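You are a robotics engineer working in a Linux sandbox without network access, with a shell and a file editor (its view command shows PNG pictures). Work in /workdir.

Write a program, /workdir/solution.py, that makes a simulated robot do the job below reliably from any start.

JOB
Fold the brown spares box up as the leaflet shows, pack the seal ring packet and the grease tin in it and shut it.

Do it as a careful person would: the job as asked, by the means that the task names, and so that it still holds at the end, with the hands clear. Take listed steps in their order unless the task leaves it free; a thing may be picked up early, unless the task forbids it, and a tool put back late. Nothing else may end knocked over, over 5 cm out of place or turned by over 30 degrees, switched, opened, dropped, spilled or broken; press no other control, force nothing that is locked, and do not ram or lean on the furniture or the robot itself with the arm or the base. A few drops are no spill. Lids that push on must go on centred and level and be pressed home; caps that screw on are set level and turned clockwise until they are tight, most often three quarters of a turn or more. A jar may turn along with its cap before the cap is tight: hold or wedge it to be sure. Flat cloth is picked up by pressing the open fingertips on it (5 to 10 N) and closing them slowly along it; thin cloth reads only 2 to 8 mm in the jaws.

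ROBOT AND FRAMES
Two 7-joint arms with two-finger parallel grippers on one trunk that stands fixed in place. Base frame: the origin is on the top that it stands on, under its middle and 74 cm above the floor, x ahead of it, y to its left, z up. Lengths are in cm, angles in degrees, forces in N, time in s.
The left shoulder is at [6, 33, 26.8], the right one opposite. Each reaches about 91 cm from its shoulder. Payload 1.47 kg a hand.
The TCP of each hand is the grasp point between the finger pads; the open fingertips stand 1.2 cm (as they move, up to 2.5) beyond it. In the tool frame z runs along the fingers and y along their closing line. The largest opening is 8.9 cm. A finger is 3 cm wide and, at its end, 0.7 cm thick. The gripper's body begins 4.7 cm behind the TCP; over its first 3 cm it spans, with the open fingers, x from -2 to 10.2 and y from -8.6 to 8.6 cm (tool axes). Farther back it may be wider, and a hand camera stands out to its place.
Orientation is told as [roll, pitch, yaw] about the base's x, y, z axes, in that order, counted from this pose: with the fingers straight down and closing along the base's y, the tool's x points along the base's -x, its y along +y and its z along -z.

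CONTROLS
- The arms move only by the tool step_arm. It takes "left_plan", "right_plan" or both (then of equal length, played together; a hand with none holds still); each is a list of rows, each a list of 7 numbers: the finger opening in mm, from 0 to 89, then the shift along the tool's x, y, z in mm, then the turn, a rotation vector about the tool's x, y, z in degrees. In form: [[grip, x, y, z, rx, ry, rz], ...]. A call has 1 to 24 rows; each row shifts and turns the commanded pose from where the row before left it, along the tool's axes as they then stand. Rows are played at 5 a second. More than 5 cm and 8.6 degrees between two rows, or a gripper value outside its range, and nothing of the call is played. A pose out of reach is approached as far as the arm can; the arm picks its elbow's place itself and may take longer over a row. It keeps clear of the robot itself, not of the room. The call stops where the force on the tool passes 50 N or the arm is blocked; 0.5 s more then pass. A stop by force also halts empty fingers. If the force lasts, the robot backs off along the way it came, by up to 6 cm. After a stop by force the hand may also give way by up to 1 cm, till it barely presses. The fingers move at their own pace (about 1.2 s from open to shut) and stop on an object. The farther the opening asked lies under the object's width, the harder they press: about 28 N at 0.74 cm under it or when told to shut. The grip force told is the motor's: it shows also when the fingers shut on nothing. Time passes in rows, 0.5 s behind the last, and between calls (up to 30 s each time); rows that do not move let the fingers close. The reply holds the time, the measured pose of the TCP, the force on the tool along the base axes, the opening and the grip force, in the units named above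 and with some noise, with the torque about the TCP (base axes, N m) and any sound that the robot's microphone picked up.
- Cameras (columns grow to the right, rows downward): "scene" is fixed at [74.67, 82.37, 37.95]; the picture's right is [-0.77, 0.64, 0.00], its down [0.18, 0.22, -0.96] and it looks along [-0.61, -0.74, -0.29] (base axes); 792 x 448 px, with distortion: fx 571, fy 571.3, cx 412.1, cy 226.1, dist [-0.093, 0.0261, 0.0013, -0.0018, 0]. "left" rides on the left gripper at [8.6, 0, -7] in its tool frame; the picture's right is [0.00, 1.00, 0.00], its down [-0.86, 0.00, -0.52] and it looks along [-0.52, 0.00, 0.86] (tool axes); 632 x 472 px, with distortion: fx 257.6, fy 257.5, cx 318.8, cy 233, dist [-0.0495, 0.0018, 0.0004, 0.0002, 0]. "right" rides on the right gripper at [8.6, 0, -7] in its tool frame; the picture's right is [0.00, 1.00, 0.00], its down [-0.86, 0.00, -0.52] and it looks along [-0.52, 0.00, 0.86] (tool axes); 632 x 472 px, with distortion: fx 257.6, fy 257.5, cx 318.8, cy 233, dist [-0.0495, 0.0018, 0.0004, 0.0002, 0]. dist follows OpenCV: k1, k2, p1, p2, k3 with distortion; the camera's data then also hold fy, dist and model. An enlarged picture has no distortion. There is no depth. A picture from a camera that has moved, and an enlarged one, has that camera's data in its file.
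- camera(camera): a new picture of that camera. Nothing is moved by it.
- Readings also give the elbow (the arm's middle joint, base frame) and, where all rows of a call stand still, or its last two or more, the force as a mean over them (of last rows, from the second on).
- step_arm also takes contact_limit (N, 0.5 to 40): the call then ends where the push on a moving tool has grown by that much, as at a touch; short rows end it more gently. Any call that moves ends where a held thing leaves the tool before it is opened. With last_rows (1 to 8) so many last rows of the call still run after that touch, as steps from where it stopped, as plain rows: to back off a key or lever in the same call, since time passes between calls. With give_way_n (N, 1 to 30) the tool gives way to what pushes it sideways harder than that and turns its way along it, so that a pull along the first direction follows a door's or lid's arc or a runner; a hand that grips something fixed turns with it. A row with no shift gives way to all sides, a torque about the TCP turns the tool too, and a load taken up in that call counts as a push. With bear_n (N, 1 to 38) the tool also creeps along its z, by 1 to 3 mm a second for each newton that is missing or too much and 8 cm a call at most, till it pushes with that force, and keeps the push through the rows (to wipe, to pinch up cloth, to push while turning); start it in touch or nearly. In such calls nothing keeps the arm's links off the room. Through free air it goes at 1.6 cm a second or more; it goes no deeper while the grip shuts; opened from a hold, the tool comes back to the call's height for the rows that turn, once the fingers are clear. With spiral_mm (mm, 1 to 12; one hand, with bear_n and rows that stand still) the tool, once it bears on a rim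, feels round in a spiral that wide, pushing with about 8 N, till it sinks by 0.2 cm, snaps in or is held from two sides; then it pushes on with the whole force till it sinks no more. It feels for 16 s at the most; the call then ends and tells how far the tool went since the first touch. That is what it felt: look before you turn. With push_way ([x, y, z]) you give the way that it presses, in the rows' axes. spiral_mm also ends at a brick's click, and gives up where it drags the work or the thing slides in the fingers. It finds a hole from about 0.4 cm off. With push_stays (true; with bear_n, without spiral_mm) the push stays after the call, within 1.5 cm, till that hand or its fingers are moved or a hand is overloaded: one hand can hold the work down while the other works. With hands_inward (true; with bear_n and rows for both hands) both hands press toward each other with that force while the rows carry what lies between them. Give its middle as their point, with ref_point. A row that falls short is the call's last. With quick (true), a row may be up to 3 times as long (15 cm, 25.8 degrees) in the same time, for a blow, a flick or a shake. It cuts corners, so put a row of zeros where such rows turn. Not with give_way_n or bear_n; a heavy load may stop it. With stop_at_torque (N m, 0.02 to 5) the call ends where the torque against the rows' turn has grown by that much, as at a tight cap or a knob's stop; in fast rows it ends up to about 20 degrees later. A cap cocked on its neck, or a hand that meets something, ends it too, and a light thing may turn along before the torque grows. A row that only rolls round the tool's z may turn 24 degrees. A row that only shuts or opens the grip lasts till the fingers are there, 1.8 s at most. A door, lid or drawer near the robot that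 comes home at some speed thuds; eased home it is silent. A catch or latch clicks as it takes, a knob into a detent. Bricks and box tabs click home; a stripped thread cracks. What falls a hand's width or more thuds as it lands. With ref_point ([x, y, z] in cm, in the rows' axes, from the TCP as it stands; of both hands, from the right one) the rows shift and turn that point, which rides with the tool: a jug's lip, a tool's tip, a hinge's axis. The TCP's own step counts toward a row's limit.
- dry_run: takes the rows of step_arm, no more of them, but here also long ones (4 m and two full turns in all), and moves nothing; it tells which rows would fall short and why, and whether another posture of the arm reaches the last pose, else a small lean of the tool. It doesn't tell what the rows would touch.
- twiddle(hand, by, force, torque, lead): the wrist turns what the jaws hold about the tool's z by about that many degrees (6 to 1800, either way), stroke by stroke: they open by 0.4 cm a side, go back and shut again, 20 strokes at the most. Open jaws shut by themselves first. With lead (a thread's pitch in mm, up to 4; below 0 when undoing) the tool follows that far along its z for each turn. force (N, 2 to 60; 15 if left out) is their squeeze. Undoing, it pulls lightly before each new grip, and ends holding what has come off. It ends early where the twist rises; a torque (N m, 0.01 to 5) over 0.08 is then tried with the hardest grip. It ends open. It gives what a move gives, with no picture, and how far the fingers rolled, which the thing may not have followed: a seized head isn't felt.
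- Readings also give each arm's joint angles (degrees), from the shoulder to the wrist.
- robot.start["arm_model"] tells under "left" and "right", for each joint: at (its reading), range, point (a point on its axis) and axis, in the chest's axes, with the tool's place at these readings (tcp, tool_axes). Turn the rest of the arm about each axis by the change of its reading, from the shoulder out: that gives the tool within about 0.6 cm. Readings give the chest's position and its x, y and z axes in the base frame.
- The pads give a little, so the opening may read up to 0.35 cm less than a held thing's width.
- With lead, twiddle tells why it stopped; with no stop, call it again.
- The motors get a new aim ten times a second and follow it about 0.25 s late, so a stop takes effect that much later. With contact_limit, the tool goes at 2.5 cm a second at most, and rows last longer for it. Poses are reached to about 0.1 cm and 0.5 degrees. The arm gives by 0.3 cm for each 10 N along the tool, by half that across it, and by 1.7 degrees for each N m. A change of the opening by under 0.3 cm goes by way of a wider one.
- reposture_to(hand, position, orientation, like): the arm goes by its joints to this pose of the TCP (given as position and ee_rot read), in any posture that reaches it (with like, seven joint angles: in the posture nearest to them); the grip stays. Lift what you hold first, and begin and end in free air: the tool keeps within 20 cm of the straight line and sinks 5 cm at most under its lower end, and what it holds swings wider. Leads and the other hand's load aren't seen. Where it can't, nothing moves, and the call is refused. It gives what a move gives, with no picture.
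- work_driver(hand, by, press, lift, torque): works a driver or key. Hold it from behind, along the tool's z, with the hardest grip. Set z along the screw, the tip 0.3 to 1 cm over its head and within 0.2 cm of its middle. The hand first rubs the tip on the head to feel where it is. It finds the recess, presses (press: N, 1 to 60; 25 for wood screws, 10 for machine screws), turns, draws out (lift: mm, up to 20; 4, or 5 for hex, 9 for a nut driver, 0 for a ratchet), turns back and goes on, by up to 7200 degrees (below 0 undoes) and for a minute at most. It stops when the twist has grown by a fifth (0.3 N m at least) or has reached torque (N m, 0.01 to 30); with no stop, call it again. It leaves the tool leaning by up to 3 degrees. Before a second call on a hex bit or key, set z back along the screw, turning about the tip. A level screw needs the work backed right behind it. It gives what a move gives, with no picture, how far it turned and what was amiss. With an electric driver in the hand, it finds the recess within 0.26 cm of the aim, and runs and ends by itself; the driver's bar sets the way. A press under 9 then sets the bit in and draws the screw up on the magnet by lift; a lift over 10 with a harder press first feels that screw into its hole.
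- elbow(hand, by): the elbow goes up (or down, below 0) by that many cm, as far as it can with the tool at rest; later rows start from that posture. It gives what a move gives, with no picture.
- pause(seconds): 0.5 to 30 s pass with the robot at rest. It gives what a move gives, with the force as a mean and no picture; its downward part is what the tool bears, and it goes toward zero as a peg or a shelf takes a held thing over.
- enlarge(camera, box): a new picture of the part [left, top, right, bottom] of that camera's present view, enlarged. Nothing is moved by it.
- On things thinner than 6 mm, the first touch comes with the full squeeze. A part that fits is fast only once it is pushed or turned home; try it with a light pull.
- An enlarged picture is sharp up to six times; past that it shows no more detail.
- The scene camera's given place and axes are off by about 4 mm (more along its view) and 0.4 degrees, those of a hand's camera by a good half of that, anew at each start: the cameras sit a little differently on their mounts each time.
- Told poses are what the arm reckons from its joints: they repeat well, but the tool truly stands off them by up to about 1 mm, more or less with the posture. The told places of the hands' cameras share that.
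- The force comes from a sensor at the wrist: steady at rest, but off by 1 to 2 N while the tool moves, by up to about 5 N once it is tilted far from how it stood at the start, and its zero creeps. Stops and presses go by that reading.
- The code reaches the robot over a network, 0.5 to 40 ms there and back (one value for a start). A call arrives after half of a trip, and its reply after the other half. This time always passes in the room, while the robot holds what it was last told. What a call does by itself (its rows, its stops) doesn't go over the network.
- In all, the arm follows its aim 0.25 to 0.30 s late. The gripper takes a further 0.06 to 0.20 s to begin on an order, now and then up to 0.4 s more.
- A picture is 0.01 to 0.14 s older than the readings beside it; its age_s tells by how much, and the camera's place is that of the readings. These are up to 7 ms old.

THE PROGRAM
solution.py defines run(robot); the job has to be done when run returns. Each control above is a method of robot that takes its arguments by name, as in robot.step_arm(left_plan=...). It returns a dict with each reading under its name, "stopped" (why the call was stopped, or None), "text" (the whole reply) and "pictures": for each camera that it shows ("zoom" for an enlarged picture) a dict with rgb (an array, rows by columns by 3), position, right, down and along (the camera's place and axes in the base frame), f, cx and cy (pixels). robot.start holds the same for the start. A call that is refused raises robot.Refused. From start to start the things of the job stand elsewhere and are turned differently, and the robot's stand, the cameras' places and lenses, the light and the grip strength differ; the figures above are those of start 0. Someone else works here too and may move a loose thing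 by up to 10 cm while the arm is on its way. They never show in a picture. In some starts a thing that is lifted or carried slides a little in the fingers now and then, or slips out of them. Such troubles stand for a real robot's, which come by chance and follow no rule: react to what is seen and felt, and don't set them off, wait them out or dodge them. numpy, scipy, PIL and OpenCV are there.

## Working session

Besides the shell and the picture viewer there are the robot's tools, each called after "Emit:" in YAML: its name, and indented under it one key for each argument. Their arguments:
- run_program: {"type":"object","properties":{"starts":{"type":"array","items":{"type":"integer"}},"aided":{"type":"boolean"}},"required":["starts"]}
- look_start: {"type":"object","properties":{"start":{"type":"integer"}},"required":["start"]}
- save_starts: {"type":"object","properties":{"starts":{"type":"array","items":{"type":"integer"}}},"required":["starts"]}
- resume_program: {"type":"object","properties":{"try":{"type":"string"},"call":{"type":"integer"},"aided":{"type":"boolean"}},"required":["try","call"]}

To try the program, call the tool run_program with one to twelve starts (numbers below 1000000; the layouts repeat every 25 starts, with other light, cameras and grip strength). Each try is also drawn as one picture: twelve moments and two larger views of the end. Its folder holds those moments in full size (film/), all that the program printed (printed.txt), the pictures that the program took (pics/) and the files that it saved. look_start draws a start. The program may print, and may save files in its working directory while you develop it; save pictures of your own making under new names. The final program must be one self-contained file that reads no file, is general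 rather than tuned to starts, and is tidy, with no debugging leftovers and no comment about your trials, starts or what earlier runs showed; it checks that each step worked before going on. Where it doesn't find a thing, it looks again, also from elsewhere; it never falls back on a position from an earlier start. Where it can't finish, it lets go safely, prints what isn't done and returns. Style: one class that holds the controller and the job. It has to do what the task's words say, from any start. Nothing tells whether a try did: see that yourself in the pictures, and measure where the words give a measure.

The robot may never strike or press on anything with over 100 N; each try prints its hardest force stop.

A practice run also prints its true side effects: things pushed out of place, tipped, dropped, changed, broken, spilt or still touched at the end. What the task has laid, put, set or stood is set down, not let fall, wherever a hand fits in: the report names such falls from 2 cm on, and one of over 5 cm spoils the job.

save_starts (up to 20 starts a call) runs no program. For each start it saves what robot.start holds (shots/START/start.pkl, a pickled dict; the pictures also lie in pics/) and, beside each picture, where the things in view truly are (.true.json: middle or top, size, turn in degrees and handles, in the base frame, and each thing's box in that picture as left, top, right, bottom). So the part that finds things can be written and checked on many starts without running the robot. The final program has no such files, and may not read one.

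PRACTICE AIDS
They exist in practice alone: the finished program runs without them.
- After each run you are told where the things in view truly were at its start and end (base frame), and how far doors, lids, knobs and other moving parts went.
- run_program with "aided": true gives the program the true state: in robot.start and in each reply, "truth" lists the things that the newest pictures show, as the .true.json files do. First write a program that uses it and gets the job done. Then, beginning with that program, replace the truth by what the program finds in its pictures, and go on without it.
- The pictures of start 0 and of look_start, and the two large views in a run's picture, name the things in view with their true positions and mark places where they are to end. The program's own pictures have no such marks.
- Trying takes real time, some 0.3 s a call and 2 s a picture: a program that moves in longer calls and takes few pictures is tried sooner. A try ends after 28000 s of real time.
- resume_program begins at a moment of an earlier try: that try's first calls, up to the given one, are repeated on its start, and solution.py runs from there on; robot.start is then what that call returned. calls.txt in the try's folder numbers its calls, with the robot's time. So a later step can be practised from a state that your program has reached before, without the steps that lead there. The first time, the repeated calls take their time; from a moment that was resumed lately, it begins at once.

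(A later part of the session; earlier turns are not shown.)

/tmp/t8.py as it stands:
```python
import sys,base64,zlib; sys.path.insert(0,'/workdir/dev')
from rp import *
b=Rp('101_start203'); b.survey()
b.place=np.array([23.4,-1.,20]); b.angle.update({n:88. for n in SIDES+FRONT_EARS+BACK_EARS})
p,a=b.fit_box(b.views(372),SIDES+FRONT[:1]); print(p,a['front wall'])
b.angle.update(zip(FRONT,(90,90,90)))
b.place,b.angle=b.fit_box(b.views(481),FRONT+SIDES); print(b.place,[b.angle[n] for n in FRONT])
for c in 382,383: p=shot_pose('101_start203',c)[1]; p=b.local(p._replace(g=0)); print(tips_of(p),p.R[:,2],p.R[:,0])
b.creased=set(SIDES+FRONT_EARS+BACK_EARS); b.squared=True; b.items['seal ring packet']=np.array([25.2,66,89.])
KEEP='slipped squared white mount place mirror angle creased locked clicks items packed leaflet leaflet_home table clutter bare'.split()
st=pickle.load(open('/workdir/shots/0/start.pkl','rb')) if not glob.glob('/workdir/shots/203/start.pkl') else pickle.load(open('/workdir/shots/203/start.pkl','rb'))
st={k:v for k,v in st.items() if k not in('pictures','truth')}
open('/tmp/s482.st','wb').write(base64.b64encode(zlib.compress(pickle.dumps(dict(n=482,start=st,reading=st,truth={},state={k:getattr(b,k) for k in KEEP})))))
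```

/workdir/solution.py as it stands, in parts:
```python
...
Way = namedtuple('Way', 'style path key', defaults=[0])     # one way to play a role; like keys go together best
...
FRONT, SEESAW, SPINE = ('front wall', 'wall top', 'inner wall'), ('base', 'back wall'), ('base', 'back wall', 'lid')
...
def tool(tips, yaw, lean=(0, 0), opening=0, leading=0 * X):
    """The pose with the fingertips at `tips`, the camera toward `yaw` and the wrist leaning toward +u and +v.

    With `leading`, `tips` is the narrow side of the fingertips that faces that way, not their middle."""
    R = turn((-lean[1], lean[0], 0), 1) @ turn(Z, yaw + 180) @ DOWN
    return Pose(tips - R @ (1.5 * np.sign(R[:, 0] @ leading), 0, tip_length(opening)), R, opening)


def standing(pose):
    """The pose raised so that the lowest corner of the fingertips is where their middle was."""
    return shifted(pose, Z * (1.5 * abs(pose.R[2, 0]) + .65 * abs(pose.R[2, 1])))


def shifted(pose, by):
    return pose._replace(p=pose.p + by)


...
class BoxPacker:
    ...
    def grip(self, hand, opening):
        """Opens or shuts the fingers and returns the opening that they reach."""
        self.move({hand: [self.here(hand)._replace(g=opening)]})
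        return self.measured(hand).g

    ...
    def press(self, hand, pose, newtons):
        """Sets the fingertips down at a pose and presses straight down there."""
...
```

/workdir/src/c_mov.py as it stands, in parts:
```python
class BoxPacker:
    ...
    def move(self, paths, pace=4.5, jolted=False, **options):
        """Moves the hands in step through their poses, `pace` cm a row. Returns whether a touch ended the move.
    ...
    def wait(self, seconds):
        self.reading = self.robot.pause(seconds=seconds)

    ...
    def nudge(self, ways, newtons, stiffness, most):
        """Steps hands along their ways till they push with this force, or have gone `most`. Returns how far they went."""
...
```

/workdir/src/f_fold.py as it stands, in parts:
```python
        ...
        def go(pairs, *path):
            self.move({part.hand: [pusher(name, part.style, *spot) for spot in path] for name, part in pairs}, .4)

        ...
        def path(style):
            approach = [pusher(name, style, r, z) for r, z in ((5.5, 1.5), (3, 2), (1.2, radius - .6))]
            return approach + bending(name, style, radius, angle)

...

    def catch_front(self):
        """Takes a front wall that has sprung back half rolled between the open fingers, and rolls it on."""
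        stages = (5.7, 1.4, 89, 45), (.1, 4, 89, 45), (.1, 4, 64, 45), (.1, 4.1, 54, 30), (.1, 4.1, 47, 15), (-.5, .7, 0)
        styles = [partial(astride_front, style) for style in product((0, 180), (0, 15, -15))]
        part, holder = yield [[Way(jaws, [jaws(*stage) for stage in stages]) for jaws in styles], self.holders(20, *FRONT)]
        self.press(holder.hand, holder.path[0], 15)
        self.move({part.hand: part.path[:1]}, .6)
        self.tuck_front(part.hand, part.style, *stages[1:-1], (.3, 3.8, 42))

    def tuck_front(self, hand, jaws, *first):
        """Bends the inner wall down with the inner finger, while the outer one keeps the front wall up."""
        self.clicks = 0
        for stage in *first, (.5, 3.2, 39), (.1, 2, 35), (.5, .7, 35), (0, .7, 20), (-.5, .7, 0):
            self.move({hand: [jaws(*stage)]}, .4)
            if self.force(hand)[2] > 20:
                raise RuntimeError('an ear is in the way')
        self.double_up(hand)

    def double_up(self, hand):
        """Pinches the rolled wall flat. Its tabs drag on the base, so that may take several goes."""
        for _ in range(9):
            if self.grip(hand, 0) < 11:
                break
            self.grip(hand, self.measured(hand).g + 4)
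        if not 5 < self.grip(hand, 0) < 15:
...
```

View /tmp/ends101.png

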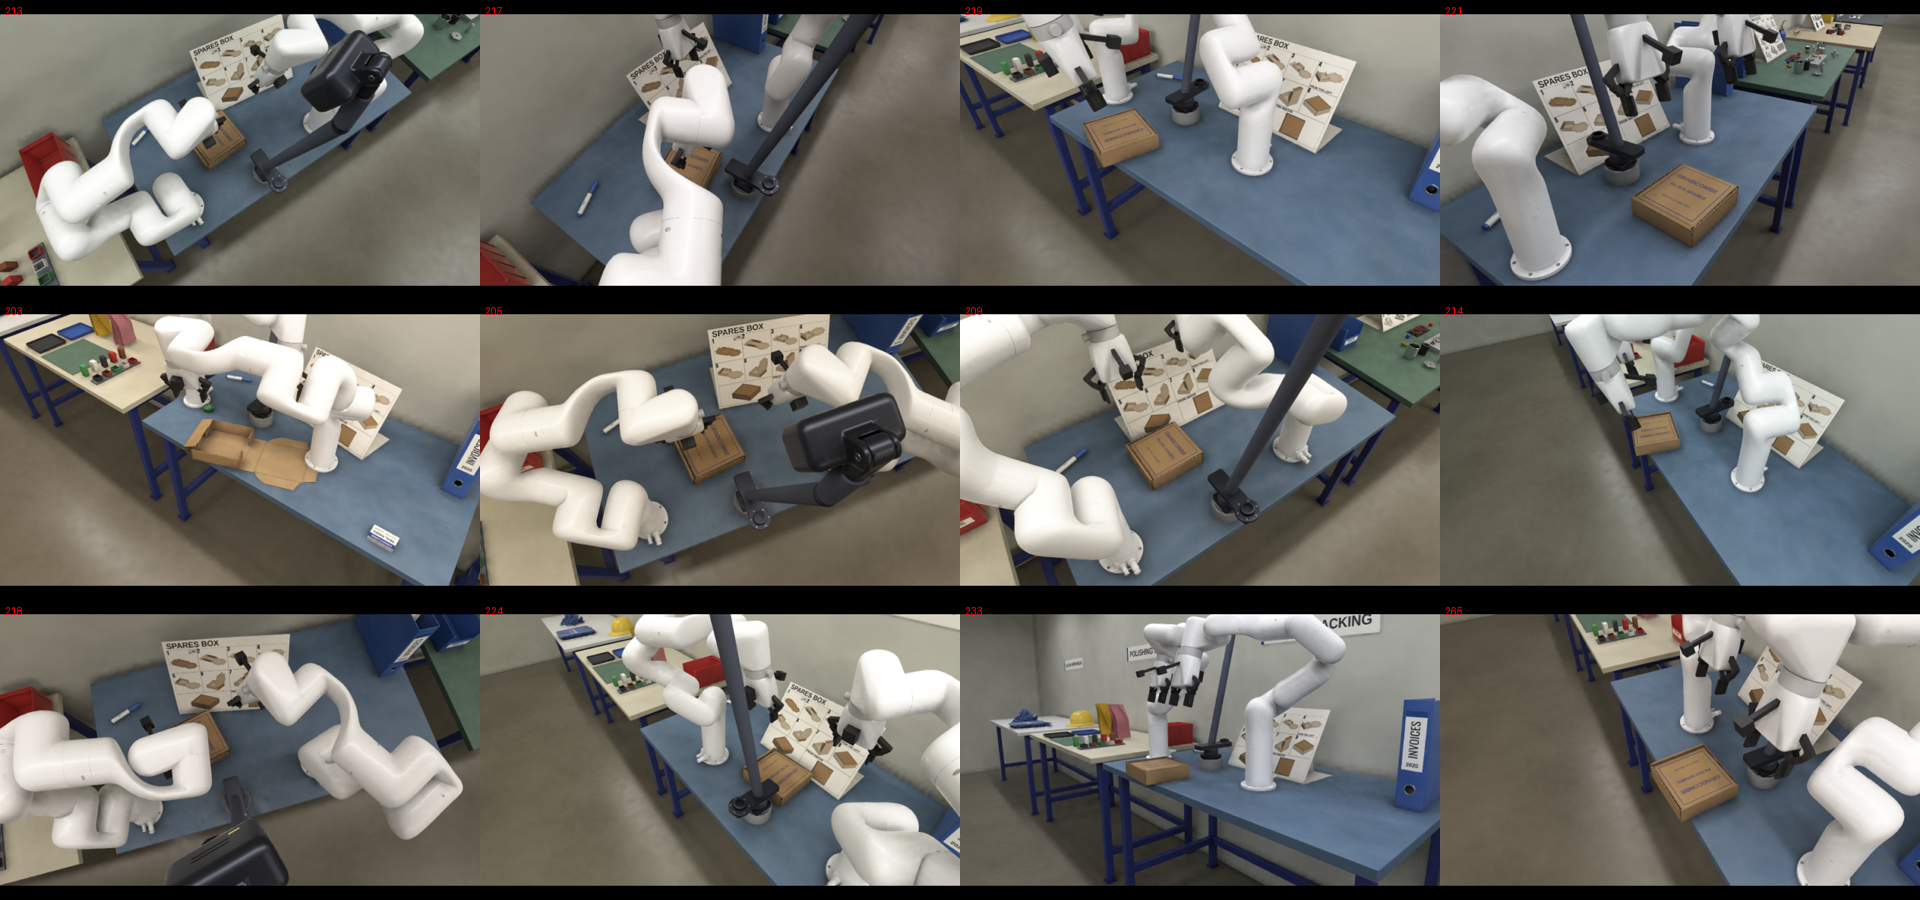

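```bash
cd /workdir && grep -n "def nudge" -A32 src/*.py | cut -d- -f3- | cut -c1-150; grep -n "def grip" -A14 src/*.py | cut -d- -f3-; grep -n "def astride_front" -A10 src/*.py | cut -d- -f3-; grep -n "    def move(" -A36 src/*.py | cut -d- -f3-; cat dev/dbg.py
```

```text
src/c_mov.py:128:    def nudge(self, ways, newtons, stiffness, most):
        """Steps hands along their ways till they push with this force, or have gone `most`. Returns how far they went."""
        went = 0
        for _ in range(6):
            missing = newtons + np.mean([self.force(hand) @ way for hand, way in ways.items()])
            if abs(missing) < 1 or went >= most:
                break
            step = min(missing / stiffness, most - went)
            self.move({hand: [shifted(self.here(hand), way * step)] for hand, way in ways.items()}, .3)
            went += step
        return went

    def press(self, hand, pose, newtons):
        """Sets the fingertips down at a pose and presses straight down there."""
        self.move({hand: [shifted(pose, Z * -.1)]}, .3)
        for _ in range(5):
            excess = self.force(hand) - Z * newtons
            if abs(excess).max() < 1.8:
                break
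            if self.here(hand).p[2] < pose.p[2] - 1.2 and excess[2] < -newtons / 2:
                raise RuntimeError('there is nothing firm under the fingers')
            self.move({hand: [shifted(self.here(hand), excess * (.02, .02, .025))]}, .3)

    def retreat(self):
        """Sets down what is carried, lets go of what is pinched and lifts the hands into free air."""
        if self.laden():
            with suppress(RuntimeError, self.robot.Refused):
                pose = self.here(self.carrier)
                self.move({self.carrier: [shifted(pose, -Z * tips_of(pose))]}, contact_limit=3)
        self.carrier = None
        self.map_room()
        for _ in range(2):
            self.take_bearings()
src/c_mov.py:110:    def grip(self, hand, opening):
        """Opens or shuts the fingers and returns the opening that they reach."""
        self.move({hand: [self.here(hand)._replace(g=opening)]})
        return self.measured(hand).g

    def wait(self, seconds):
        self.reading = self.robot.pause(seconds=seconds)

    def descend(self, parts, step):
        """Feels the way down to just above the first poses. Returns whether it was clear; if not, it looks again."""
        self.take_bearings()
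        touched = self.move({part.hand: [shifted(part.path[0], Z * .6)] for part in parts}, contact_limit=6)
        self.take_bearings()
        self.zero = {hand: np.array(self.reading[f'{hand}_contact_force']) for hand in HANDS}
        if touched:
src/a_geo.py:201:def astride_front(style, outside, z, opening, tilt=0):
    """Open fingers astride the front wall, the outer one so far outside it and at that height; style: (yaw, lean)."""
    tips = (0, -9.8 - outside, z) + opening / 20 * (cos(tilt) * Y + sin(tilt) * Z)
    return standing(tool(tips, style[0], (style[1], -tilt), opening))


def at_ridge(style, angle, below=0, outside=0):
    """Shut fingers at the ridge between the lid and its flap, with the lid swung up by an angle."""
    return pusher('back wall', style, 23.7 * cos(angle) + .15 + outside, max(.1, 23.7 * sin(angle) - below))


src/c_mov.py:83:    def move(self, paths, pace=4.5, jolted=False, **options):
        """Moves the hands in step through their poses, `pace` cm a row. Returns whether a touch ended the move.

        If a jolt on the hand that holds the work down stops the move, that hand presses again and it goes on, once."""
        rows = [self.aim]
        holding = {hand: [self.here(hand)] for hand in HANDS if hand not in paths and self.force(hand)[2] > 8}
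        for k in range(max(map(len, paths.values()))):
            legs = {hand: (rows[-1][hand], self.world(path[min(k, len(path) - 1)])) for hand, path in paths.items()}
            count = max(rows_needed(*leg, pace, 8) for leg in legs.values())
            rows += [dict(zip(legs, poses)) for poses in zip(*(between(*leg, count) for leg in legs.values()))]
        for first in range(1, len(rows), 24):
            stop = self.play(rows[first:first + 24], **options) or ''
            jolt = not jolted and 'its limit' in stop and any(hand in stop for hand in holding)
            if jolt or 'held thing' in stop and (self.laden() or not self.carrier):
                if holding:
                    self.move(holding, .3)
                rest = rows[min(first + int(re.search(r'\d+', stop)[0]), len(rows) - 1):]
                return self.move({hand: [self.local(row[hand]) for row in rest] for hand in paths}, pace, jolted or jolt,
                                 **options)
            if stop and 'contact_limit' in options and 'held thing' not in stop:
                return True
            if stop:
                raise RuntimeError(stop)
            if any(length(self.measured(hand).p - self.aim[hand].p) > 1 + length(self.force(hand)) / 10 for hand in paths):
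                raise RuntimeError('an arm fell short')
        return False

    def grip(self, hand, opening):
        """Opens or shuts the fingers and returns the opening that they reach."""
        self.move({hand: [self.here(hand)._replace(g=opening)]})
        return self.measured(hand).g

    def wait(self, seconds):
        self.reading = self.robot.pause(seconds=seconds)

    def descend(self, parts, step):
        """Feels the way down to just above the first poses. Returns whether it was clear; if not, it looks again."""

import pickle, time, base64, zlib, builtins, traceback
np.set_printoptions(precision=1, suppress=True, linewidth=200)
def print(*a):
    with open('log.txt', 'a') as f: builtins.print(*a, file=f)
def short(n): return {'flap':'FL','front wall':'FW','far wing':'fG','near wing':'nG'}.get(n) or ''.join(w[0] if w in('far','near') else w[0].upper() for w in n.split())
KEEP='slipped squared white mount place mirror angle creased locked clicks items packed leaflet leaflet_home table clutter bare'.split()
class Counting:
    def __init__(s, robot, n): s.r, s.n, s.truth, s.shots = robot, n, {}, []; s.start, s.Refused = robot.start, robot.Refused
    def __getattr__(s, name):
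        def call(**kw):
            s.n += 1
            try: r = getattr(s.r, name)(**kw)
            except s.Refused as e: s.n -= 1; print('   refused', s.n, kw.get('hand'), np.round(kw.get('like',0)), str(e)[:70]); raise
            t = r.get('truth') or []
            for x in (t.get('things') if isinstance(t, dict) else t): s.truth[x['name'].replace('brown spares box', '').strip() or 'box'] = x
            for k, x in s.truth.items():
                if 'centre' in x and 'now' not in x and k not in ('box', 'inside', *ITEMS):
                    c = np.r_[x['centre'], x.get('yaw', 0) / 5]; o = s.__dict__.setdefault('was', {}).setdefault(k, c)
                    if abs(c - o).max() > .25: print('   BUMP', s.n, k, c - o, name, kw.get('hand'), *[np.array(q[h + '_joint angles']) for h in HANDS if kw.get('hand', h) == h for q in (s.__dict__.get('last', s.start), r) if 'left_position' in q]); s.was[k] = c
            prev = s.__dict__.get('last', s.start)
            if 'left_position' in r: s.last = r
            if r.get('stopped') and kw.get('contact_limit') != 3: print('   STOP', s.n, name, r['stopped'][:110], *[h[0] + str(np.array(r[h + '_contact_force'])) + 'z%.1f' % r[h + '_position'][2] for h in HANDS], *([np.array(r[kw['hand'] + '_joint angles']), np.array(kw['like'])] if 'like' in kw else []))
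            if 'like' in kw and abs(np.array(r[kw['hand'] + '_joint angles']) - kw['like']).max() > 12: print('   DEV', s.n, kw['hand'], np.array(prev[kw['hand'] + '_joint angles']).round(), np.round(kw['like']), np.array(r[kw['hand'] + '_joint angles']).round())
            if 'short' in r['text']: print('   SHORT', s.n, [l[-75:] for l in r['text'].split('\n') if 'short' in l][:1])
            for l in r['text'].split('\n'):
                if 'heard' in l: print('   ', l)
            if name == 'camera': s.shots.append(r['pictures'][kw['camera']])
            return r
        return call
class Dbg(BoxPacker):
    def __init__(s, robot):
        st = pickle.loads(zlib.decompress(base64.b64decode(STATE))) if STATE else None
        r = Counting(robot, st['n'] if st else 0)
        if st: r.start = {**st['start'], **st['reading'], **{k:v for k,v in robot.start.items() if k!='arm_model'}}
        BoxPacker.__init__(s, r); s.inside = False; s.t0=time.time()
        if st: s.__dict__.update({k:v for k,v in st['state'].items() if v is not None})
        s.resumed = bool(st)
        if st and 'clutter' not in st['state']: s.clutter = 15 * (s.unknown & ~s.table)
        if st and 'creased' not in st['state']:
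            s.creased = {n for n in PANELS if s.angle[n] > 60}; s.robot.truth = st['truth']; s.angle.update(s.true_angles())
    def true_angles(s):
        T = s.robot.truth; m = {'far': 'right', 'near': 'left'} if s.mirror > 0 else {'far': 'left', 'near': 'right'}
        name = lambda n: ' '.join(m.get(w, {'wing': 'lid wing', 'flap': 'lid flap'}.get(w, w)) for w in n.split())
        A = {n: T[name(n)]['now'] for n in PANELS if name(n) in T}; A['base'] = T.get('box', {}).get('tilt', 0)
        if 'back wall' in A: A['back wall'] -= A['base']
        return A if T else {}
    def true_place(s):
        T = s.robot.truth
        if 'back wall' not in T: return np.full(3, np.nan)
        a = heading(T['back wall']['axis']); a = (a + 90) % 360 - 90
        return np.r_[placed(np.array([[0, -9.65]]), np.r_[T['back wall']['pivot'][:2], a])[0], a]
    def report(s):
        A = s.true_angles(); T = s.robot.truth; old = getattr(s, 'old', {})
        show = [n for n in PANELS if (abs(A.get(n, s.angle[n]) - old.get(n, (0,0))[0]) > 3 or abs(s.angle[n] - old.get(n, (0,0))[1]) > 6)]
        s.old = {**old, **{n: (A.get(n, s.angle[n]), s.angle[n]) for n in show}}
        items = [n[0] + ('?' if p is None else str(p[:2] - T[n]['centre'][:2])) for n, p in s.items.items() if p is None or n in T and length(p[:2] - T[n]['centre'][:2]) > .5]
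        print('  #%d t%.0f' % (s.robot.n, s.reading['t']), s.place, 'err', s.place - s.true_place(), ' '.join('%s=%.0f/%.0f' % (short(n), s.angle[n], A.get(n, np.nan)) for n in show), *items)
        keep = lambda d: {k: v for k, v in d.items() if k not in ('pictures', 'truth')}
        open('s%d.st' % s.robot.n, 'wb').write(base64.b64encode(zlib.compress(pickle.dumps(dict(n=s.robot.n, start=keep(s.robot.start), reading=keep(s.reading), truth=T, state={k: getattr(s, k, None) for k in KEEP})))))
    def survey(s):
        if s.resumed: return s.white or s.inspect(())
        BoxPacker.survey(s); print('table', GRID[s.table].min(0), GRID[s.table].max(0), 'leaflet', s.leaflet, list(s.items.values())); s.report()
    def inspect(s, *a):
        s.inside = False; prior = pickle.loads(pickle.dumps({k: getattr(s, k, None) for k in KEEP}))
        try: BoxPacker.inspect(s, *a)
        finally:
            s.report()
            shots=[{**x,'rgb':cv2.imencode('.jpg',x['rgb'],[cv2.IMWRITE_JPEG_QUALITY,97,cv2.IMWRITE_JPEG_SAMPLING_FACTOR,cv2.IMWRITE_JPEG_SAMPLING_FACTOR_444])[1]} for x in s.robot.shots[-2:]]; s.robot.shots.clear()
            open('v%d.vw' % s.robot.n, 'wb').write(zlib.compress(pickle.dumps(dict(prior=prior, creases=a, shots=shots, angles=s.true_angles(), place=s.true_place()))))
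    def attempt(s, step, may_move):
        s.count = getattr(s, 'count', Counter()); s.count[step.label] += 1
        if step.label == UNTIL or str(s.count.total() - 1) == UNTIL or s.count[step.label] > (20 if 'move' in step.label else 5 if step.item else 3) or s.robot.n > 1250: raise SystemExit
        print(step.label.upper()); s.label = step.label; BoxPacker.attempt(s, step, may_move)
    def follow_leaflet(s, v):
        a = s.leaflet; r = BoxPacker.follow_leaflet(s, v)
        if a is not None and (s.leaflet != a).any(): print('  leaflet err?', s.leaflet - a)
        return r
    def fit_box(s, *a):
        r = BoxPacker.fit_box(s, *a); s.fits = getattr(s, 'fits', [])[:3] + [r[0]]; return r
    def plan(s, *a):
        r = BoxPacker.plan(s, *a); s.last_room = r[0]; return r
    def better_place(s, step, room):
        t = time.time(); p = BoxPacker.better_place(s, step, room); print('  room %.1f -> ' % room, p, '%.1f %.0fs' % (s.last_room, time.time() - t)); return p
    def undisturbed(s, step, tol):
        n, p, b = s.robot.n + 2, s.place, s.items.get(step.item); s.fits = []; r = BoxPacker.undisturbed(s, step, tol); a = s.items.get(step.item)
        if not r: print('  disturbed', n, s.place - p, *([a if a is None else a - b] if step.item else []))
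        return r
    def descend(s, parts, step):
        print('  room %.1f' % s.last_room, [(p.hand[0], p.style[0] if isinstance(p.style,tuple) and callable(p.style[-1]) else getattr(p.style,'args',p.style)) for p in parts]); r = BoxPacker.descend(s, parts, step); s.inside = r; s.seen = s.true_angles()
        return r
    def move(s, paths, *a, **kw):
        try: return BoxPacker.move(s, paths, *a, **kw)
        finally:
            if s.inside:
                A = s.true_angles(); ch = [n for n in A if abs(A[n] - s.seen.get(n, 0)) > 2]; s.seen.update({n: A[n] for n in ch})
                print('     .', s.robot.n, *[h[0] + str(s.force(h)) for h in HANDS if h in paths or length(s.force(h)) > 2], *['g%.1f' % s.measured(h).g for h in paths if s.measured(h).g > 1], ' '.join('%s=%.0f' % (short(n), A[n]) for n in ch), s.true_place() - s.place if A else '')
def run(robot):
    b = Dbg(robot)
    try: b.run()
    except SystemExit: pass
    except Exception: print(traceback.format_exc()[-900:])
    print('END t%.0f real %.0f cpu %.0f'%(b.reading['t'],time.time()-b.t0,time.process_time()))
```

```bash
cd /workdir && sed -i "s/b.creased=set(SIDES+FRONT_EARS+BACK_EARS);/b.creased=set(SIDES+FRONT_EARS+BACK_EARS)|{'wall top'};/" /tmp/t8.py && python3 /tmp/t8.py | head -2 && python3 - <<'E'
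p='/workdir/src/f_fold.py'; s=open(p).read()
a="""        self.tuck_front(part.hand, part.style, *stages[1:-1], (.3, 3.8, 42))
"""
b=a+"""        self.nudge({part.hand: -Z}, 30, 30, 1.2)  # the pinching fingers draw the tabs down toward their slots
        self.wait(4)
        self.move({part.hand: [part.style(*stages[-1])]}, .4)
"""
assert a in s; open(p,'w').write(s.replace(a,b))
E
bash dev/mk "fold the back wall up" /tmp/s482.st; tail -42 runs/104_start203/log.txt | cut -c1-150
```

```text
[24.6 -6.  18.1] 0.0
[22.4  0.2 20.1] [np.float64(49.5), np.float64(62.5), np.float64(90.0)]
     . 595 l[ 0.9  1.8 13. ] r[-1.  -5.3 -0.9] g52.1 FW=64 WT=17 IW=87 [-0.3  0.1 -0.7]
     . 596 l[ 0.8  1.8 12.9] r[-0.9 -2.6 -1.1] g56.4 FW=55 WT=40 IW=72 [-0.3  0.1 -0.7]
     . 597 l[ 0.9  2.1 13.3] r[ 0.  -5.  -0.7] g51.2 FW=65 WT=11 IW=91 B=1 [-0.3  0.1 -0.7]
     . 598 l[ 1.   2.  13.2] r[-0.7 -1.9 -1.2] g55.4 FW=57 WT=35 IW=74 [-0.3  0.1 -0.7]
     . 599 l[ 0.9  2.1 13.3] r[-1.3 -4.8 -0.6] g50.5 FW=65 WT=6 IW=95 [-0.3  0.1 -0.7]
     . 600 l[ 0.9  2.2 13.3] r[-0.7 -1.9 -1.4] g55.1 FW=58 WT=32 IW=76 [-0.3  0.1 -0.7]
     . 601 l[ 0.7  2.2 13.3] r[-0.6 -4.5 -1. ] g50.5 FW=66 WT=7 IW=91 [-0.3  0.1 -0.7]
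     . 602 l[ 0.9  2.1 13.3] r[-0.1 -1.9 -1.1] g54.5 FW=60 WT=32 IW=69 [-0.3  0.1 -0.7]
     . 603 l[ 0.7  2.1 13.2] r[-1.9 -7.   4.9] g50.5 FW=66 WT=14 IW=80 [-0.3  0.1 -0.7]
     . 604 l[ 0.7  2.  13.2] r[-0.6 -1.9 -1.2] g54.1 FW=58 WT=30 IW=69 [-0.3  0.1 -0.7]
     . 605 l[ 0.8  2.2 13.1] r[-2.6 -6.8  4.7] g48.8 FW=65 WT=14 IW=77 [-0.3  0.1 -0.7]
     . 606 l[ 0.8  2.1 13.2] r[ 0.2 -2.  -0.8] g53.1 FW=58 WT=30 IW=68 [-0.3  0.1 -0.7]
     . 607 l[ 0.8  2.1 13.1] r[-0.9 -7.5  5.6] g48.8 FW=65 WT=15 IW=78 [-0.3  0.1 -0.7]
Trying to roll the front wall over: the front wall is not doubled up.
  #614 t969 [24.2 -1.8 12. ] err [-0.  -0.1 -0.1] FW=16/30 WT=75/30 IW=29/65
ROLL THE FRONT WALL OVER
  room 0.7 [('r', (5, 0, 0)), ('l', None)]
     . 625 l[ 0.2  0.2 -0.1] g32.3  [0.  0.1 0.1]
     . 626 l[-0.1  0.   0.1] g2.6 fS=90 [-0.2  0.2 -0.5]
     . 627 r[ 0.5 -0.5  1.4] FW=63 WT=39 IW=74 fFE=88 [-0.2  0.2 -0.5]
     . 628 r[-2.  -1.8 13. ] WT=41 IW=77 nS=89 [-0.2  0.2 -0.5]
     . 629 r[-5.7 -1.2 18.9]  [-0.2  0.2 -0.5]
     . 631 r[ 3.2 -0.6  6.2] FW=53 IW=81 nFE=93 [-0.2  0.2 -0.5]
     . 632 l[ 0.2 -0.  -0.1] r[2.4 0.6 4.8] g37.0  [-0.2  0.2 -0.5]
     . 633 l[0.  0.2 0. ] r[1.5 0.2 5.7]  [-0.2  0.2 -0.5]
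     . 634 l[-0.1  0.1  3.6] r[1.6 0.1 5.6]  [-0.2  0.2 -0.5]
     . 635 l[-1.1  2.5 14.8] r[ 1.6 -0.   5.9]  [-0.2  0.2 -0.5]
     . 636 l[-2.6 -0.5 15. ] r[1.5 0.3 5.5]  [-0.2  0.2 -0.5]
     . 637 l[-0.5  1.  15.1] r[1.6 0.1 5.5]  [-0.2  0.2 -0.5]
     . 638 l[-0.5  1.  15.2] r[0.3 0.1 0. ] g59.7 FW=27 WT=23 IW=55 fS=85 fFE=86 nFE=88 [-0.2  0.2 -0.5]
     . 639 l[-0.6  1.  15.1] r[0.3 0.  0. ] g54.8  [-0.2  0.2 -0.5]
     . 640 l[-0.5  1.1 15.3] r[ 0.2 -0.1  0. ] g46.9 FW=30 [-0.2  0.2 -0.5]
     . 641 l[-0.6  0.9 15.2] r[ 0.5 -0.1  0.1] g38.9  [-0.2  0.2 -0.5]
     . 642 l[-0.7  0.9 15.3] r[ 0.5 -0.1  0.5] g34.6 FW=25 IW=59 nS=86 [-0.2  0.2 -0.5]
     . 643 l[-0.6  0.9 14.8] r[-0.  -0.1  0.8] g34.6 FW=13 WT=26 IW=64 [-0.2  0.2 -0.5]
     . 644 l[-0.8  0.8 15.1] r[0.3 0.  1. ] g19.5 IW=67 [-0.2  0.2 -0.5]
     . 645 l[-0.6  0.9 15. ] r[0.8 0.  0.5] WT=31 IW=70 [-0.2  0.2 -0.5]
     . 646 l[-0.6  0.7 15.1] r[ 0.6 -0.3  0.9]  [-0.2  0.2 -0.5]
     . 647 l[-0.7  0.9 15.2] r[ 0.4 -0.3  0.8]  [-0.2  0.2 -0.5]
Trying to roll the front wall over: the front wall is not doubled up.
  #659 t1044 [24.  -1.6 11.5] err [-0.  -0.1 -0. ] FW=26/27 WT=61/29
END t1044 real 246 cpu 28
```

Emit:
resume_program:
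  try: "101_start203"
  call: 482
  aided: true

```text
start 203: the program ran to its end; ended at 933 s after 119 calls; force stops 0; side effects: none; picture: runs/105_start203/film.png
truly, at the start (base frame, cm): brown spares box middle [17.4, 13.3, 0.2], turned -10.0 degrees; seal ring packet middle [20.2, -15.1, 0.9], turned -133.0 degrees; brown spares box inside top [17.4, 13.5, 0.3], turned -10.0 degrees; grease tin middle [8.2, -23.6, 0.9], turned 26.0 degrees; brown spares box right side middle [29.0, 11.2, 0.2], turned to 0.0 degrees (shut 90.0, open 0.0); brown spares box right front ear middle [26.8, -0.8, 0.2], turned to -0.0 degrees (shut 90.0, open 0.0); brown spares box right back ear middle [31.2, 23.3, 0.2], turned to 0.0 degrees (shut 90.0, open 0.0); brown spares box front wall middle [15.2, 1.2, 0.2], turned to -0.0 degrees (shut 90.0, open 0.0); brown spares box wall top middle [14.6, -1.7, 0.2], turned to -0.0 degrees (shut 90.0, open 0.0); brown spares box inner wall middle [14.1, -4.6, 0.2], turned to -0.0 degrees (shut 90.0, open 0.0); brown spares box back wall middle [19.6, 25.5, 0.2], turned to -0.0 degrees (shut 90.0, open 0.0); brown spares box right lid wing middle [32.4, 35.5, 0.2], turned to 0.0 degrees (shut 90.0, open 0.0)
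truly, at the end (base frame, cm): brown spares box middle [23.1, -0.3, 0.2], turned 20.0 degrees; seal ring packet middle [25.2, 66.0, 0.9], turned -91.0 degrees; brown spares box inside top [23.0, -0.1, 0.3], turned 20.0 degrees; grease tin middle [8.2, -23.6, 0.9], turned 26.0 degrees; brown spares box inner wall middle [26.6, -10.0, 5.7], turned to 69.3 degrees (shut 90.0, open 0.0); brown spares box wall top middle [27.4, -12.4, 4.7], turned to 43.6 degrees (shut 90.0, open 0.0); brown spares box right front ear middle [32.4, -7.1, 3.0], turned to 85.7 degrees (shut 90.0, open 0.0); brown spares box right side middle [31.9, 2.8, 2.8], turned to 85.1 degrees (shut 90.0, open 0.0); brown spares box front wall middle [26.9, -11.0, 2.3], turned to 52.0 degrees (shut 90.0, open 0.0); brown spares box left front ear middle [20.2, -11.4, 3.0], turned to 87.7 degrees (shut 90.0, open 0.0); brown spares box lid middle [15.0, 22.4, 0.2], turned to 0.0 degrees (shut 90.0, open 0.0); brown spares box right back ear middle [26.1, 10.4, 3.0], turned to 94.2 degrees (shut 90.0, open 0.0); brown spares box left back ear middle [13.9, 6.2, 3.0], turned to 92.1 degrees (shut 90.0, open 0.0); brown spares box left side middle [14.3, -3.4, 2.8], turned to 85.7 degrees (shut 90.0, open 0.0); brown spares box back wall middle [19.0, 11.3, 0.2], turned to -0.0 degrees (shut 90.0, open 0.0); brown spares box right lid wing middle [25.0, 26.4, 0.2], turned to 0.3 degrees (shut 90.0, open 0.0)
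truly, parts that move: brown spares box right side turns from 90 (shut) to 0 (open) degrees: 0 at the start, 0 to 88.2 on the way, 85.1 at the end; brown spares box right front ear turns from 90 (shut) to 0 (open) degrees: -0 at the start, -0 to 89.9 on the way, 85.7 at the end; brown spares box right back ear turns from 90 (shut) to 0 (open) degrees: 0 at the start, 0 to 94.9 on the way, 94.2 at the end; brown spares box front wall turns from 90 (shut) to 0 (open) degrees: -0 at the start, -0 to 90.3 on the way, 52 at the end; brown spares box wall top turns from 90 (shut) to 0 (open) degrees: -0 at the start, -0 to 68.1 on the way, 43.6 at the end; brown spares box inner wall turns from 90 (shut) to 0 (open) degrees: -0 at the start, -0 to 116.5 on the way, 69.3 at the end; brown spares box back wall turns from 90 (shut) to 0 (open) degrees: -0 at the start, -0.4 to 2.2 on the way, -0 at the end; brown spares box right lid wing turns from 90 (shut) to 0 (open) degrees: 0 at the start, 0 to 0.3 on the way, 0.3 at the end
```

```bash
cd /workdir; cat $(ls -dt runs/*start203 | head -1)/log.txt | cut -c1-150 | head -90
```

```text
ROLL THE FRONT WALL OVER
  room 2.8 [('r', ((0, 15),)), ('l', None)]
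     . 492 l[0.7 0.9 2.8]  [0.1 0.1 0.3]
     . 493 l[ 0.8  3.  13.8]  [0.1 0.1 0.3]
     . 494 l[-1.5  2.1 14.2]  [0.1 0.1 0.3]
     . 495 l[-1.4  2.3 14. ]  [0.1 0.1 0.3]
     . 496 l[ 1.4  1.7 13.8]  [0.1 0.1 0.3]
     . 497 l[ 1.3  1.4 13.6] r[-0.1  0.1  0. ] g88.8  [0.1 0.1 0.3]
     . 498 l[ 1.4  1.1 13.4] r[ 0.4 -2.6 -0.1] g88.8 FW=86 fFE=89 [0.1 0.1 0.3]
     . 499 l[ 1.1  2.2 13.7] r[-0.6 -1.5  0.1] g64.4  [0.1 0.2 0.3]
     . 500 l[ 1.2  2.2 13.6] r[-0.7 -2.4 -0.3] g54.8  [0.1 0.2 0.3]
     . 501 l[ 1.3  2.  13.8] r[-1.1 -3.  -0.5] g47.2  [0.1 0.2 0.3]
     . 502 l[ 1.1  2.1 13.7] r[ 0.2 -0.6 -0.2] g42.2 WT=48 IW=77 [0.1 0.2 0.3]
     . 503 l[ 1.1  2.1 13.8] r[-0.1  0.6 -0.3] g39.6 IW=88 [0.1 0.2 0.3]
     . 504 l[ 1.1  1.8 13.7] r[0.1 0.4 0.7] g34.6 FW=88 WT=53 IW=93 [0.1 0.2 0.3]
     . 505 l[ 1.   1.9 13.7] r[ 0.2  1.8 -0.2] g35.3 IW=101 [0.1 0.2 0.3]
     . 506 l[ 0.7 -0.2 12.4] r[ 0.2  0.8 -1.4] g21.5 WT=58 IW=108 [ 0.1 -0.   0.3]
     . 507 l[ 0.6  0.3 12.8] r[-1.5 -0.7 -0.9] g9.2 WT=65 IW=115 fS=88 nS=88 [0.1 0.1 0.3]
     . 508 l[ 0.5  0.3 12.7] r[-2.3 -0.8 -1. ] g9.2  [0.1 0.1 0.3]
     . 509 l[ 0.6  0.3 12.7] r[-2.1 -0.8 -1. ] g9.2  [0.1 0.1 0.3]
     . 511 l[ 0.5  0.3 12.6] r[-7.  -4.6 18.1] g9.2  [0.1 0.1 0.3]
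     . 512 l[ 0.6  0.4 12.7] r[-8.9 -5.2 22.1] g9.2 WT=67 IW=113 [0.1 0.1 0.3]
     . 514 l[ 0.5  0.3 12.9] r[-0.2  0.1 -1.1] g9.2  [0.1 0.1 0.3]
  #523 t825 [22.5 -0.1 19.6] err [-0.1 -0.1 -0.3] FW=47/52 WT=64/44 IW=80/68 fS=84/85 fFE=90/86 fBE=88/95 nS=88/86 nFE=90/88 nBE=88/92
ROLL THE FRONT WALL OVER
  room 2.8 [('r', ((0, 15),)), ('l', None)]
     . 532 l[-0.4 -0.8  1.5]  [0.1 0.1 0.3]
     . 533 l[-0.6  2.8  9.8]  [0.1 0.1 0.3]
     . 534 l[-0.9  3.2 11.8]  [0.1 0.1 0.3]
     . 535 l[-0.7  2.7 14.7]  [0.1 0.1 0.3]
     . 536 l[-0.5  1.  14.3]  [0.1 0.1 0.3]
     . 537 l[-0.5  1.1 14.3] r[0.  0.1 0.3] g88.4  [0.1 0.1 0.3]
     . 538 l[-0.5  1.1 14.3] r[ 0.4 -2.8  0.2] g88.8 FW=88 fFE=89 [0.1 0.1 0.3]
     . 539 l[ 0.   2.2 14.9] r[-0.3 -1.8  0.1] g64.4  [0.1 0.2 0.3]
     . 540 l[ 0.   2.2 15.1] r[-0.5 -2.8 -0.1] g54.8  [0.1 0.2 0.3]
     . 541 l[-0.1  2.2 15.3] r[-1.1 -3.1 -0.4] g47.2  [0.1 0.2 0.3]
     . 542 l[ 0.1  2.4 14.8] r[-0.6 -2.5  0. ] g42.2 WT=49 IW=75 [0.1 0.2 0.3]
     . 543 l[ 0.2  2.5 14.9] r[0.4 0.2 0.4] g38.9 IW=84 [0.1 0.2 0.3]
     . 544 l[ 0.2  2.3 14.8] r[ 1.3 -2.1  1.7] g35.6 IW=94 [0.1 0.2 0.3]
     . 545 l[ 0.2  2.4 15. ] r[0.2 1.6 0. ] g35.3 WT=51 IW=102 [0.1 0.2 0.3]
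     . 546 l[-0.3  0.5 14. ] r[-0.4 -0.2 -1. ] g21.1 WT=56 IW=110 [ 0.2 -0.   0.3]
     . 547 l[ 0.1  1.1 14.4] r[-0.6 -4.1 -1.1] g9.2 FW=90 WT=64 IW=116 fS=88 nS=88 nFE=90 [0.1 0.1 0.3]
     . 548 l[ 0.1  1.1 14.4] r[-0.8 -4.2 -0.9] g9.2  [0.1 0.1 0.3]
     . 549 l[ 0.   1.3 14.4] r[-0.8 -4.  -1. ] g9.2  [0.1 0.1 0.3]
     . 551 l[ 0.   1.3 14.2] r[-6.7 -6.8 16.8] g9.2  [0.1 0.1 0.3]
     . 552 l[ 0.2  1.4 14.2] r[-9.  -7.6 23.3] g9.2  [0.1 0.1 0.3]
     . 554 l[ 0.4  1.8 14.6] r[ 1.1 -3.4 -1.3] g9.2  [0.1 0.1 0.3]
  #563 t879 [22.6 -0.1 19.8] err [-0.2 -0.1 -0.1] WT=50/44 IW=90/69
ROLL THE FRONT WALL OVER
  room 2.8 [('r', ((180, 15),)), ('l', None)]
     . 572 l[ 0.1 -0.   0. ]  [0.2 0.1 0.1]
     . 573 l[ 1.1  2.7 10.3]  [0.2 0.1 0.1]
     . 574 l[ 0.8  3.5 13.6]  [0.2 0.1 0.1]
     . 575 l[ 1.1  2.1 13.5]  [0.2 0.1 0.1]
     . 576 l[-1.2  1.8 16.1]  [ 0.2 -0.   0.1]
     . 577 l[-1.1  1.8 15.8] r[-0.2 -0.2  0.2] g88.8  [ 0.2 -0.   0.1]
     . 578 l[-1.2  1.6 16.2] r[ 0.8 -1.8 -0.3] g88.8 FW=88 fFE=89 [ 0.2 -0.   0.1]
     . 579 l[-0.5  3.  16.8] r[ 0.1 -1.5 -0.2] g64.4  [0.3 0.1 0.7]
     . 580 l[-0.8  2.6 16.6] r[-1.2 -2.4 -0.3] g54.8  [0.3 0.1 0.7]
     . 581 l[ 1.1  2.5 16.6] r[-0.4 -2.5 -0.6] g47.2  [0.3 0.1 0.7]
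     . 582 l[ 1.4  2.5 16.9] r[-0.7 -2.3 -0.4] g42.2 WT=49 IW=76 [0.3 0.1 0.7]
     . 583 l[ 1.3  2.6 17. ] r[ 0.1 -0.3 -0.1] g39.3 IW=87 [0.3 0.1 0.7]
     . 584 l[ 1.5  2.7 16.8] r[ 0.4 -1.1  1. ] g35.6 WT=51 IW=94 [0.3 0.1 0.7]
     . 585 l[ 1.2  2.4 16.7] r[ 0.6  1.6 -1.6] g35.6 IW=101 [0.3 0.1 0.7]
     . 586 l[-0.6 -0.2 15.2] r[-0.7 -1.  -1. ] g22.4 WT=55 IW=109 [ 0.3 -0.   0.7]
     . 587 l[-0.   0.5 15.6] r[ 0.5 -3.6 -1.1] g9.2 FW=90 WT=63 IW=116 fS=88 nS=88 [ 0.3 -0.   0.7]
     . 588 l[-0.1  0.6 15.7] r[ 0.5 -3.3 -1. ] g9.2  [ 0.3 -0.   0.7]
     . 589 l[-0.2  0.7 15.7] r[ 0.7 -3.4 -1.2] g9.2  [ 0.3 -0.   0.7]
     . 591 l[-0.   0.8 15.6] r[ -6.7 -11.   23.9] g9.2  [0.3 0.1 0.7]
     . 592 l[-0.2  1.  15.8] r[ -8.6 -12.8  31.6] g9.2  [0.3 0.1 0.7]
     . 594 l[ 0.1  1.4 15.9] r[ 1.5 -3.7 -1.2] g9.2 WT=65 [0.3 0.1 0.7]
  #601 t932 [23.3 -0.3 20. ] err [ 0.2 -0.   0.1] WT=90/44
END t932 real 226 cpu 9
```

```bash
cd /workdir && cp /tmp/src101/f_fold.py src/f_fold.py && cp /tmp/final101.py solution.py; for f in holders plan over_table idle pinches; do awk "/    def $f\\(/{p=1;print;next} p&&/^    def /{exit} p" solution.py; done; for f in tool standing; do awk "/^def $f\\(/{p=1;print;next} p&&/^def /{exit} p" solution.py; done; grep -n "^RIM\|^Way\|^Part\|^ENOUGH" solution.py
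```

```text
    def holders(self, middle, *creases):
        """The role of pressing the box down near a point of its middle line, while these creases are folded."""
        spots = ((0, 3, 0, 10), (0, 5, 0, 10), (0, 0, 0, 0), (0, 3, 15, 10), (2, 3, 25, 0), (0, 0, 15, 10), (0, 3, 0, 20),
                 (1, 5, 20, 22), (-2, 4, -10, 10))
        poses = [standing(tool(np.array([u, middle + e * v, CARD]), yaw, (lean_u, e * lean_v)))
                 for u, v, lean_u, lean_v in spots for e in (1, -1) for yaw in (e * 90, 0 if u >= 0 else 180)]
        ways = [Way(None, [pose]) for pose in poses if self.over_table(pose)]
        return self.off_card(ways, 1, creases) if creases else ways

    def plan(self, roles):
        """Shares out two roles among the hands. Returns the least room on the way and a part for each role."""
        pairs = [(a.cost + b.cost + (a.key - b.key) ** 2, min(a.room, b.room), a, b) for hand in HANDS if all(roles)
                 for a, b in product(self.candidates(hand, roles[0]), self.candidates(OTHER[hand], roles[1]))]
        best, result = -5, (-9, None)
        for cost, room, a, b in sorted(pairs, key=lambda pair: pair[0] - pair[1]):
            if room - cost <= best:
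                break
            stages = np.arange(max(len(a.balls), len(b.balls)) - 1)
            balls_a, balls_b = (part.balls[np.r_[np.minimum(stages, len(part.balls) - 2), -1]] for part in (a, b))
            room = min(room, gap(balls_a, RADII, balls_b, RADII).min() - .5)
            if room - cost > best:
                best, result = room - cost, (room, (a, b))
        return result

    def over_table(self, pose):
        return self.table[cells(tips_of(self.world(pose))[:2] + ring(2, 4))].all()

    def idle(self):
        """The role of a hand that keeps out of the way."""
        return [Way(None, [self.local(tool(np.array([27, y, 32]), yaw, opening=89))])
                for yaw in (180, 0, 90, -90) for y in (32, -32)]

    # ---- Moving the leaflet ----

    def pinches(self, names, places, leans):
        """Pairs of poses with the open fingers astride a raised panel: as it leans now, and as it stands upright."""
        for name, lean, v, yaw in product(names, leans, places, (90, -90)):
            yield [tool(PANELS[name].out * (PANELS[name].hinge + overhang / 2) + (0, v, 1.3), yaw, (0, lean),
                        32 + 10 * abs(overhang)) for overhang in (WIDTH[name] * cos(self.angle[name]), 0)]

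def tool(tips, yaw, lean=(0, 0), opening=0, leading=0 * X):
    """The pose with the fingertips at `tips`, the camera toward `yaw` and the wrist leaning toward +u and +v.

    With `leading`, `tips` is the narrow side of the fingertips that faces that way, not their middle."""
    R = turn((-lean[1], lean[0], 0), 1) @ turn(Z, yaw + 180) @ DOWN
    return Pose(tips - R @ (1.5 * np.sign(R[:, 0] @ leading), 0, tip_length(opening)), R, opening)


def standing(pose):
    """The pose raised so that the lowest corner of the fingertips is where their middle was."""
    return shifted(pose, Z * (1.5 * abs(pose.R[2, 0]) + .65 * abs(pose.R[2, 1])))


21:Way = namedtuple('Way', 'style path key', defaults=[0])     # one way to play a role; like keys go together best
22:Part = namedtuple('Part', 'hand style path key posture room cost balls')  # a way as one arm would go it
```

```bash
cd /workdir && python3 - <<'E'
p='/workdir/src/f_fold.py'; s=open(p).read()
a=s[s.index("    def catch_front(self):"):s.index("    def tuck_front(")]
b='''    def catch_front(self):
        """Takes a front wall that has sprung back half rolled between the open fingers, and rolls it on.

        If it has sprung back from that too, the other hand comes over and presses its tabs in before it is let go."""
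        stages = (5.7, 1.4, 89, 45), (.1, 4, 89, 45), (.1, 4, 64, 45), (.1, 4.1, 54, 30), (.1, 4.1, 47, 15), (-.5, .7, 0)
        styles = [partial(astride_front, style) for style in product((0, 180), (0, 15, -15))]
        holders, springy = self.holders(20, *FRONT), 'inner wall' in self.creased
        if springy:
            tops = [standing(tool(np.array([6 * s, -9.2, 6.5]), 90 - 90 * s, (20 * s, 0))) for s in (1, -1)]
            holders = [Way(None, [on_lid] * len(stages) + [shifted(on_lid, 9 * Z), shifted(top, 12 * Y + 3 * Z), top])
                       for (_, (on_lid,), _), top in product(holders, tops) if on_lid.R[:, 0] @ top.R[:, 0] > -.3]
        part, holder = yield [[Way(jaws, [jaws(*stage) for stage in stages]) for jaws in styles], holders]
        self.press(holder.hand, holder.path[0], 15)
        self.move({part.hand: part.path[:1]}, .6)
        self.tuck_front(part.hand, part.style, *stages[1:-1], (.3, 3.8, 42))
        self.creased.add('inner wall')
        if springy:
            self.move({holder.hand: holder.path[-3:]}, 2)
            self.move({holder.hand: [shifted(holder.path[-1], Z * -.6)]}, .5)
            for opening in 13, 0, 13:
                self.nudge({holder.hand: -Z}, 16, 30, 1.2)
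                self.grip(part.hand, opening)

'''
open(p,'w').write(s.replace(a,b))
E
sed -i "s/|{'wall top'}/|{'wall top','inner wall'}/" /tmp/t8.py && python3 /tmp/t8.py | head -1; bash dev/mk "fold the back wall up" /tmp/s482.st; grep -n "creased" src/*.py | cut -c1-170; for f in off_card candidates; do awk "/    def $f\\(/{p=1;print;next} p&&/^    def /{exit} p" solution.py; done
```

```text
[24.6 -6.  18.1] 0.0
src/c_mov.py:15:        self.creased = set()                                # the panels whose creases have been set
src/d_plan.py:41:        rocked = [zip(SEESAW, angles) for angles in ((40, 0), (0, 20), (0, 45)) if 'back wall' in self.creased]
src/e_vis.py:129:        creases = dict.fromkeys(SEESAW * ('back wall' in self.creased) + creases)
src/f_fold.py:57:        self.angle.update({name: 86 if name in self.creased else 50 for name in names})
src/f_fold.py:80:        self.creased.add(name)
src/f_fold.py:130:        if 'wall top' in self.creased:
src/f_fold.py:153:        self.creased.add('wall top')
src/f_fold.py:167:        holders, springy = self.holders(20, *FRONT), 'inner wall' in self.creased
src/f_fold.py:176:        self.creased.add('inner wall')
src/f_fold.py:248:        self.creased -= set(BACK_EARS)  # if they stand in the way, they are folded again
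src/f_fold.py:250:        self.creased |= {'back wall', *BACK_EARS}
src/f_fold.py:309:            self.creased -= set(WINGS)
src/h_job.py:11:        return self.creased >= set(WINGS) or sum(map(self.angle.get, SPINE)) < (20 if self.folded(WINGS, 33) else 5)
src/h_job.py:18:        return name in self.creased and self.angle[name] > angle or any(PANELS[ear].parent == name for ear in self.creased)
src/h_job.py:37:            Step('fold the back wall up', lambda: 'back wall' in self.creased, self.raise_back, SEESAW),
    def off_card(self, ways, count, creases=()):
        """The ways in whose first `count` poses the hand keeps off the raised card."""
        card = self.raised_points(creases)
        return [way for way in ways
                if all(gap(hand_balls(pose.g) @ pose.R.T + pose.p, RADII[HAND], card, 0) > .4 for pose in way.path[:count])]

    def candidates(self, hand, ways, seeds=36):
        """The best few postures in which an arm can follow each way, with their room and their balls on the way."""
        arm, fixed = self.arm[hand], np.r_[POLE_BALLS, self.body(OTHER[hand])[COLUMN]]
        paths = [[self.world(pose) for pose in way.path] for way in ways]
        stages = list(zip(*([self.hover(path[0]), *path, self.hover(path[-1])] for path in paths)))
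        which = np.repeat(range(len(ways)), seeds)
        q = self.random.uniform(*arm.limits * .8, (len(which), 7))
        q[::seeds] = self.posture(hand)
        room, track = np.full(len(q), AMPLE), np.zeros((len(q), 0, 8))
        tries = [sum(rows_needed(way.path[0], pose, 1, 8) == 1 for who, pose in self.tried if who == hand) for way in ways]
        reluctance = .5 * (np.arange(len(ways)) / len(ways) + tries)
        for k, stage in enumerate(stages):
            legs = list(zip(stages[max(0, k - 1)], stage))
            count = max(rows_needed(*leg, 5, 20) for leg in legs)
            for poses in zip(*(between(*leg, count) for leg in legs)):
                p, R, opening = (np.array(values)[which] for values in zip(*poses))
                before, (q, miss) = q, solve(arm, p, R, q, 3 if k else 22)
                room = np.min([room, clearance(arm, q, opening, self.room if k else self.airspace, fixed).min(1),
                               6 - 2000 * miss, 12 - abs(q - before).max(1) / 4 * bool(k)], 0)
            track = np.concatenate([track, np.c_[q, opening][:, None]], 1)
            room[~elbow_up(arm, track[:, 0, :7])] = -9
            cost = abs(track[:, 0, :7] - self.posture(hand)).sum(1) / 1000 + reluctance[which]
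            keep = distinct(which, q, room - cost, 6 if k == len(stages) - 1 else 14)
            which, q, room, track, cost = (values[keep[room[keep] > -1]] for values in (which, q, room, track, cost))
        balls = np.stack([arm_balls(arm, stage[:, :7], stage[:, 7]) for stage in track.transpose(1, 0, 2)], 1)
        return [Part(hand, *ways[which[i]], track[i, :1, :7], room[i], cost[i], balls[i]) for i in range(len(q))]
```

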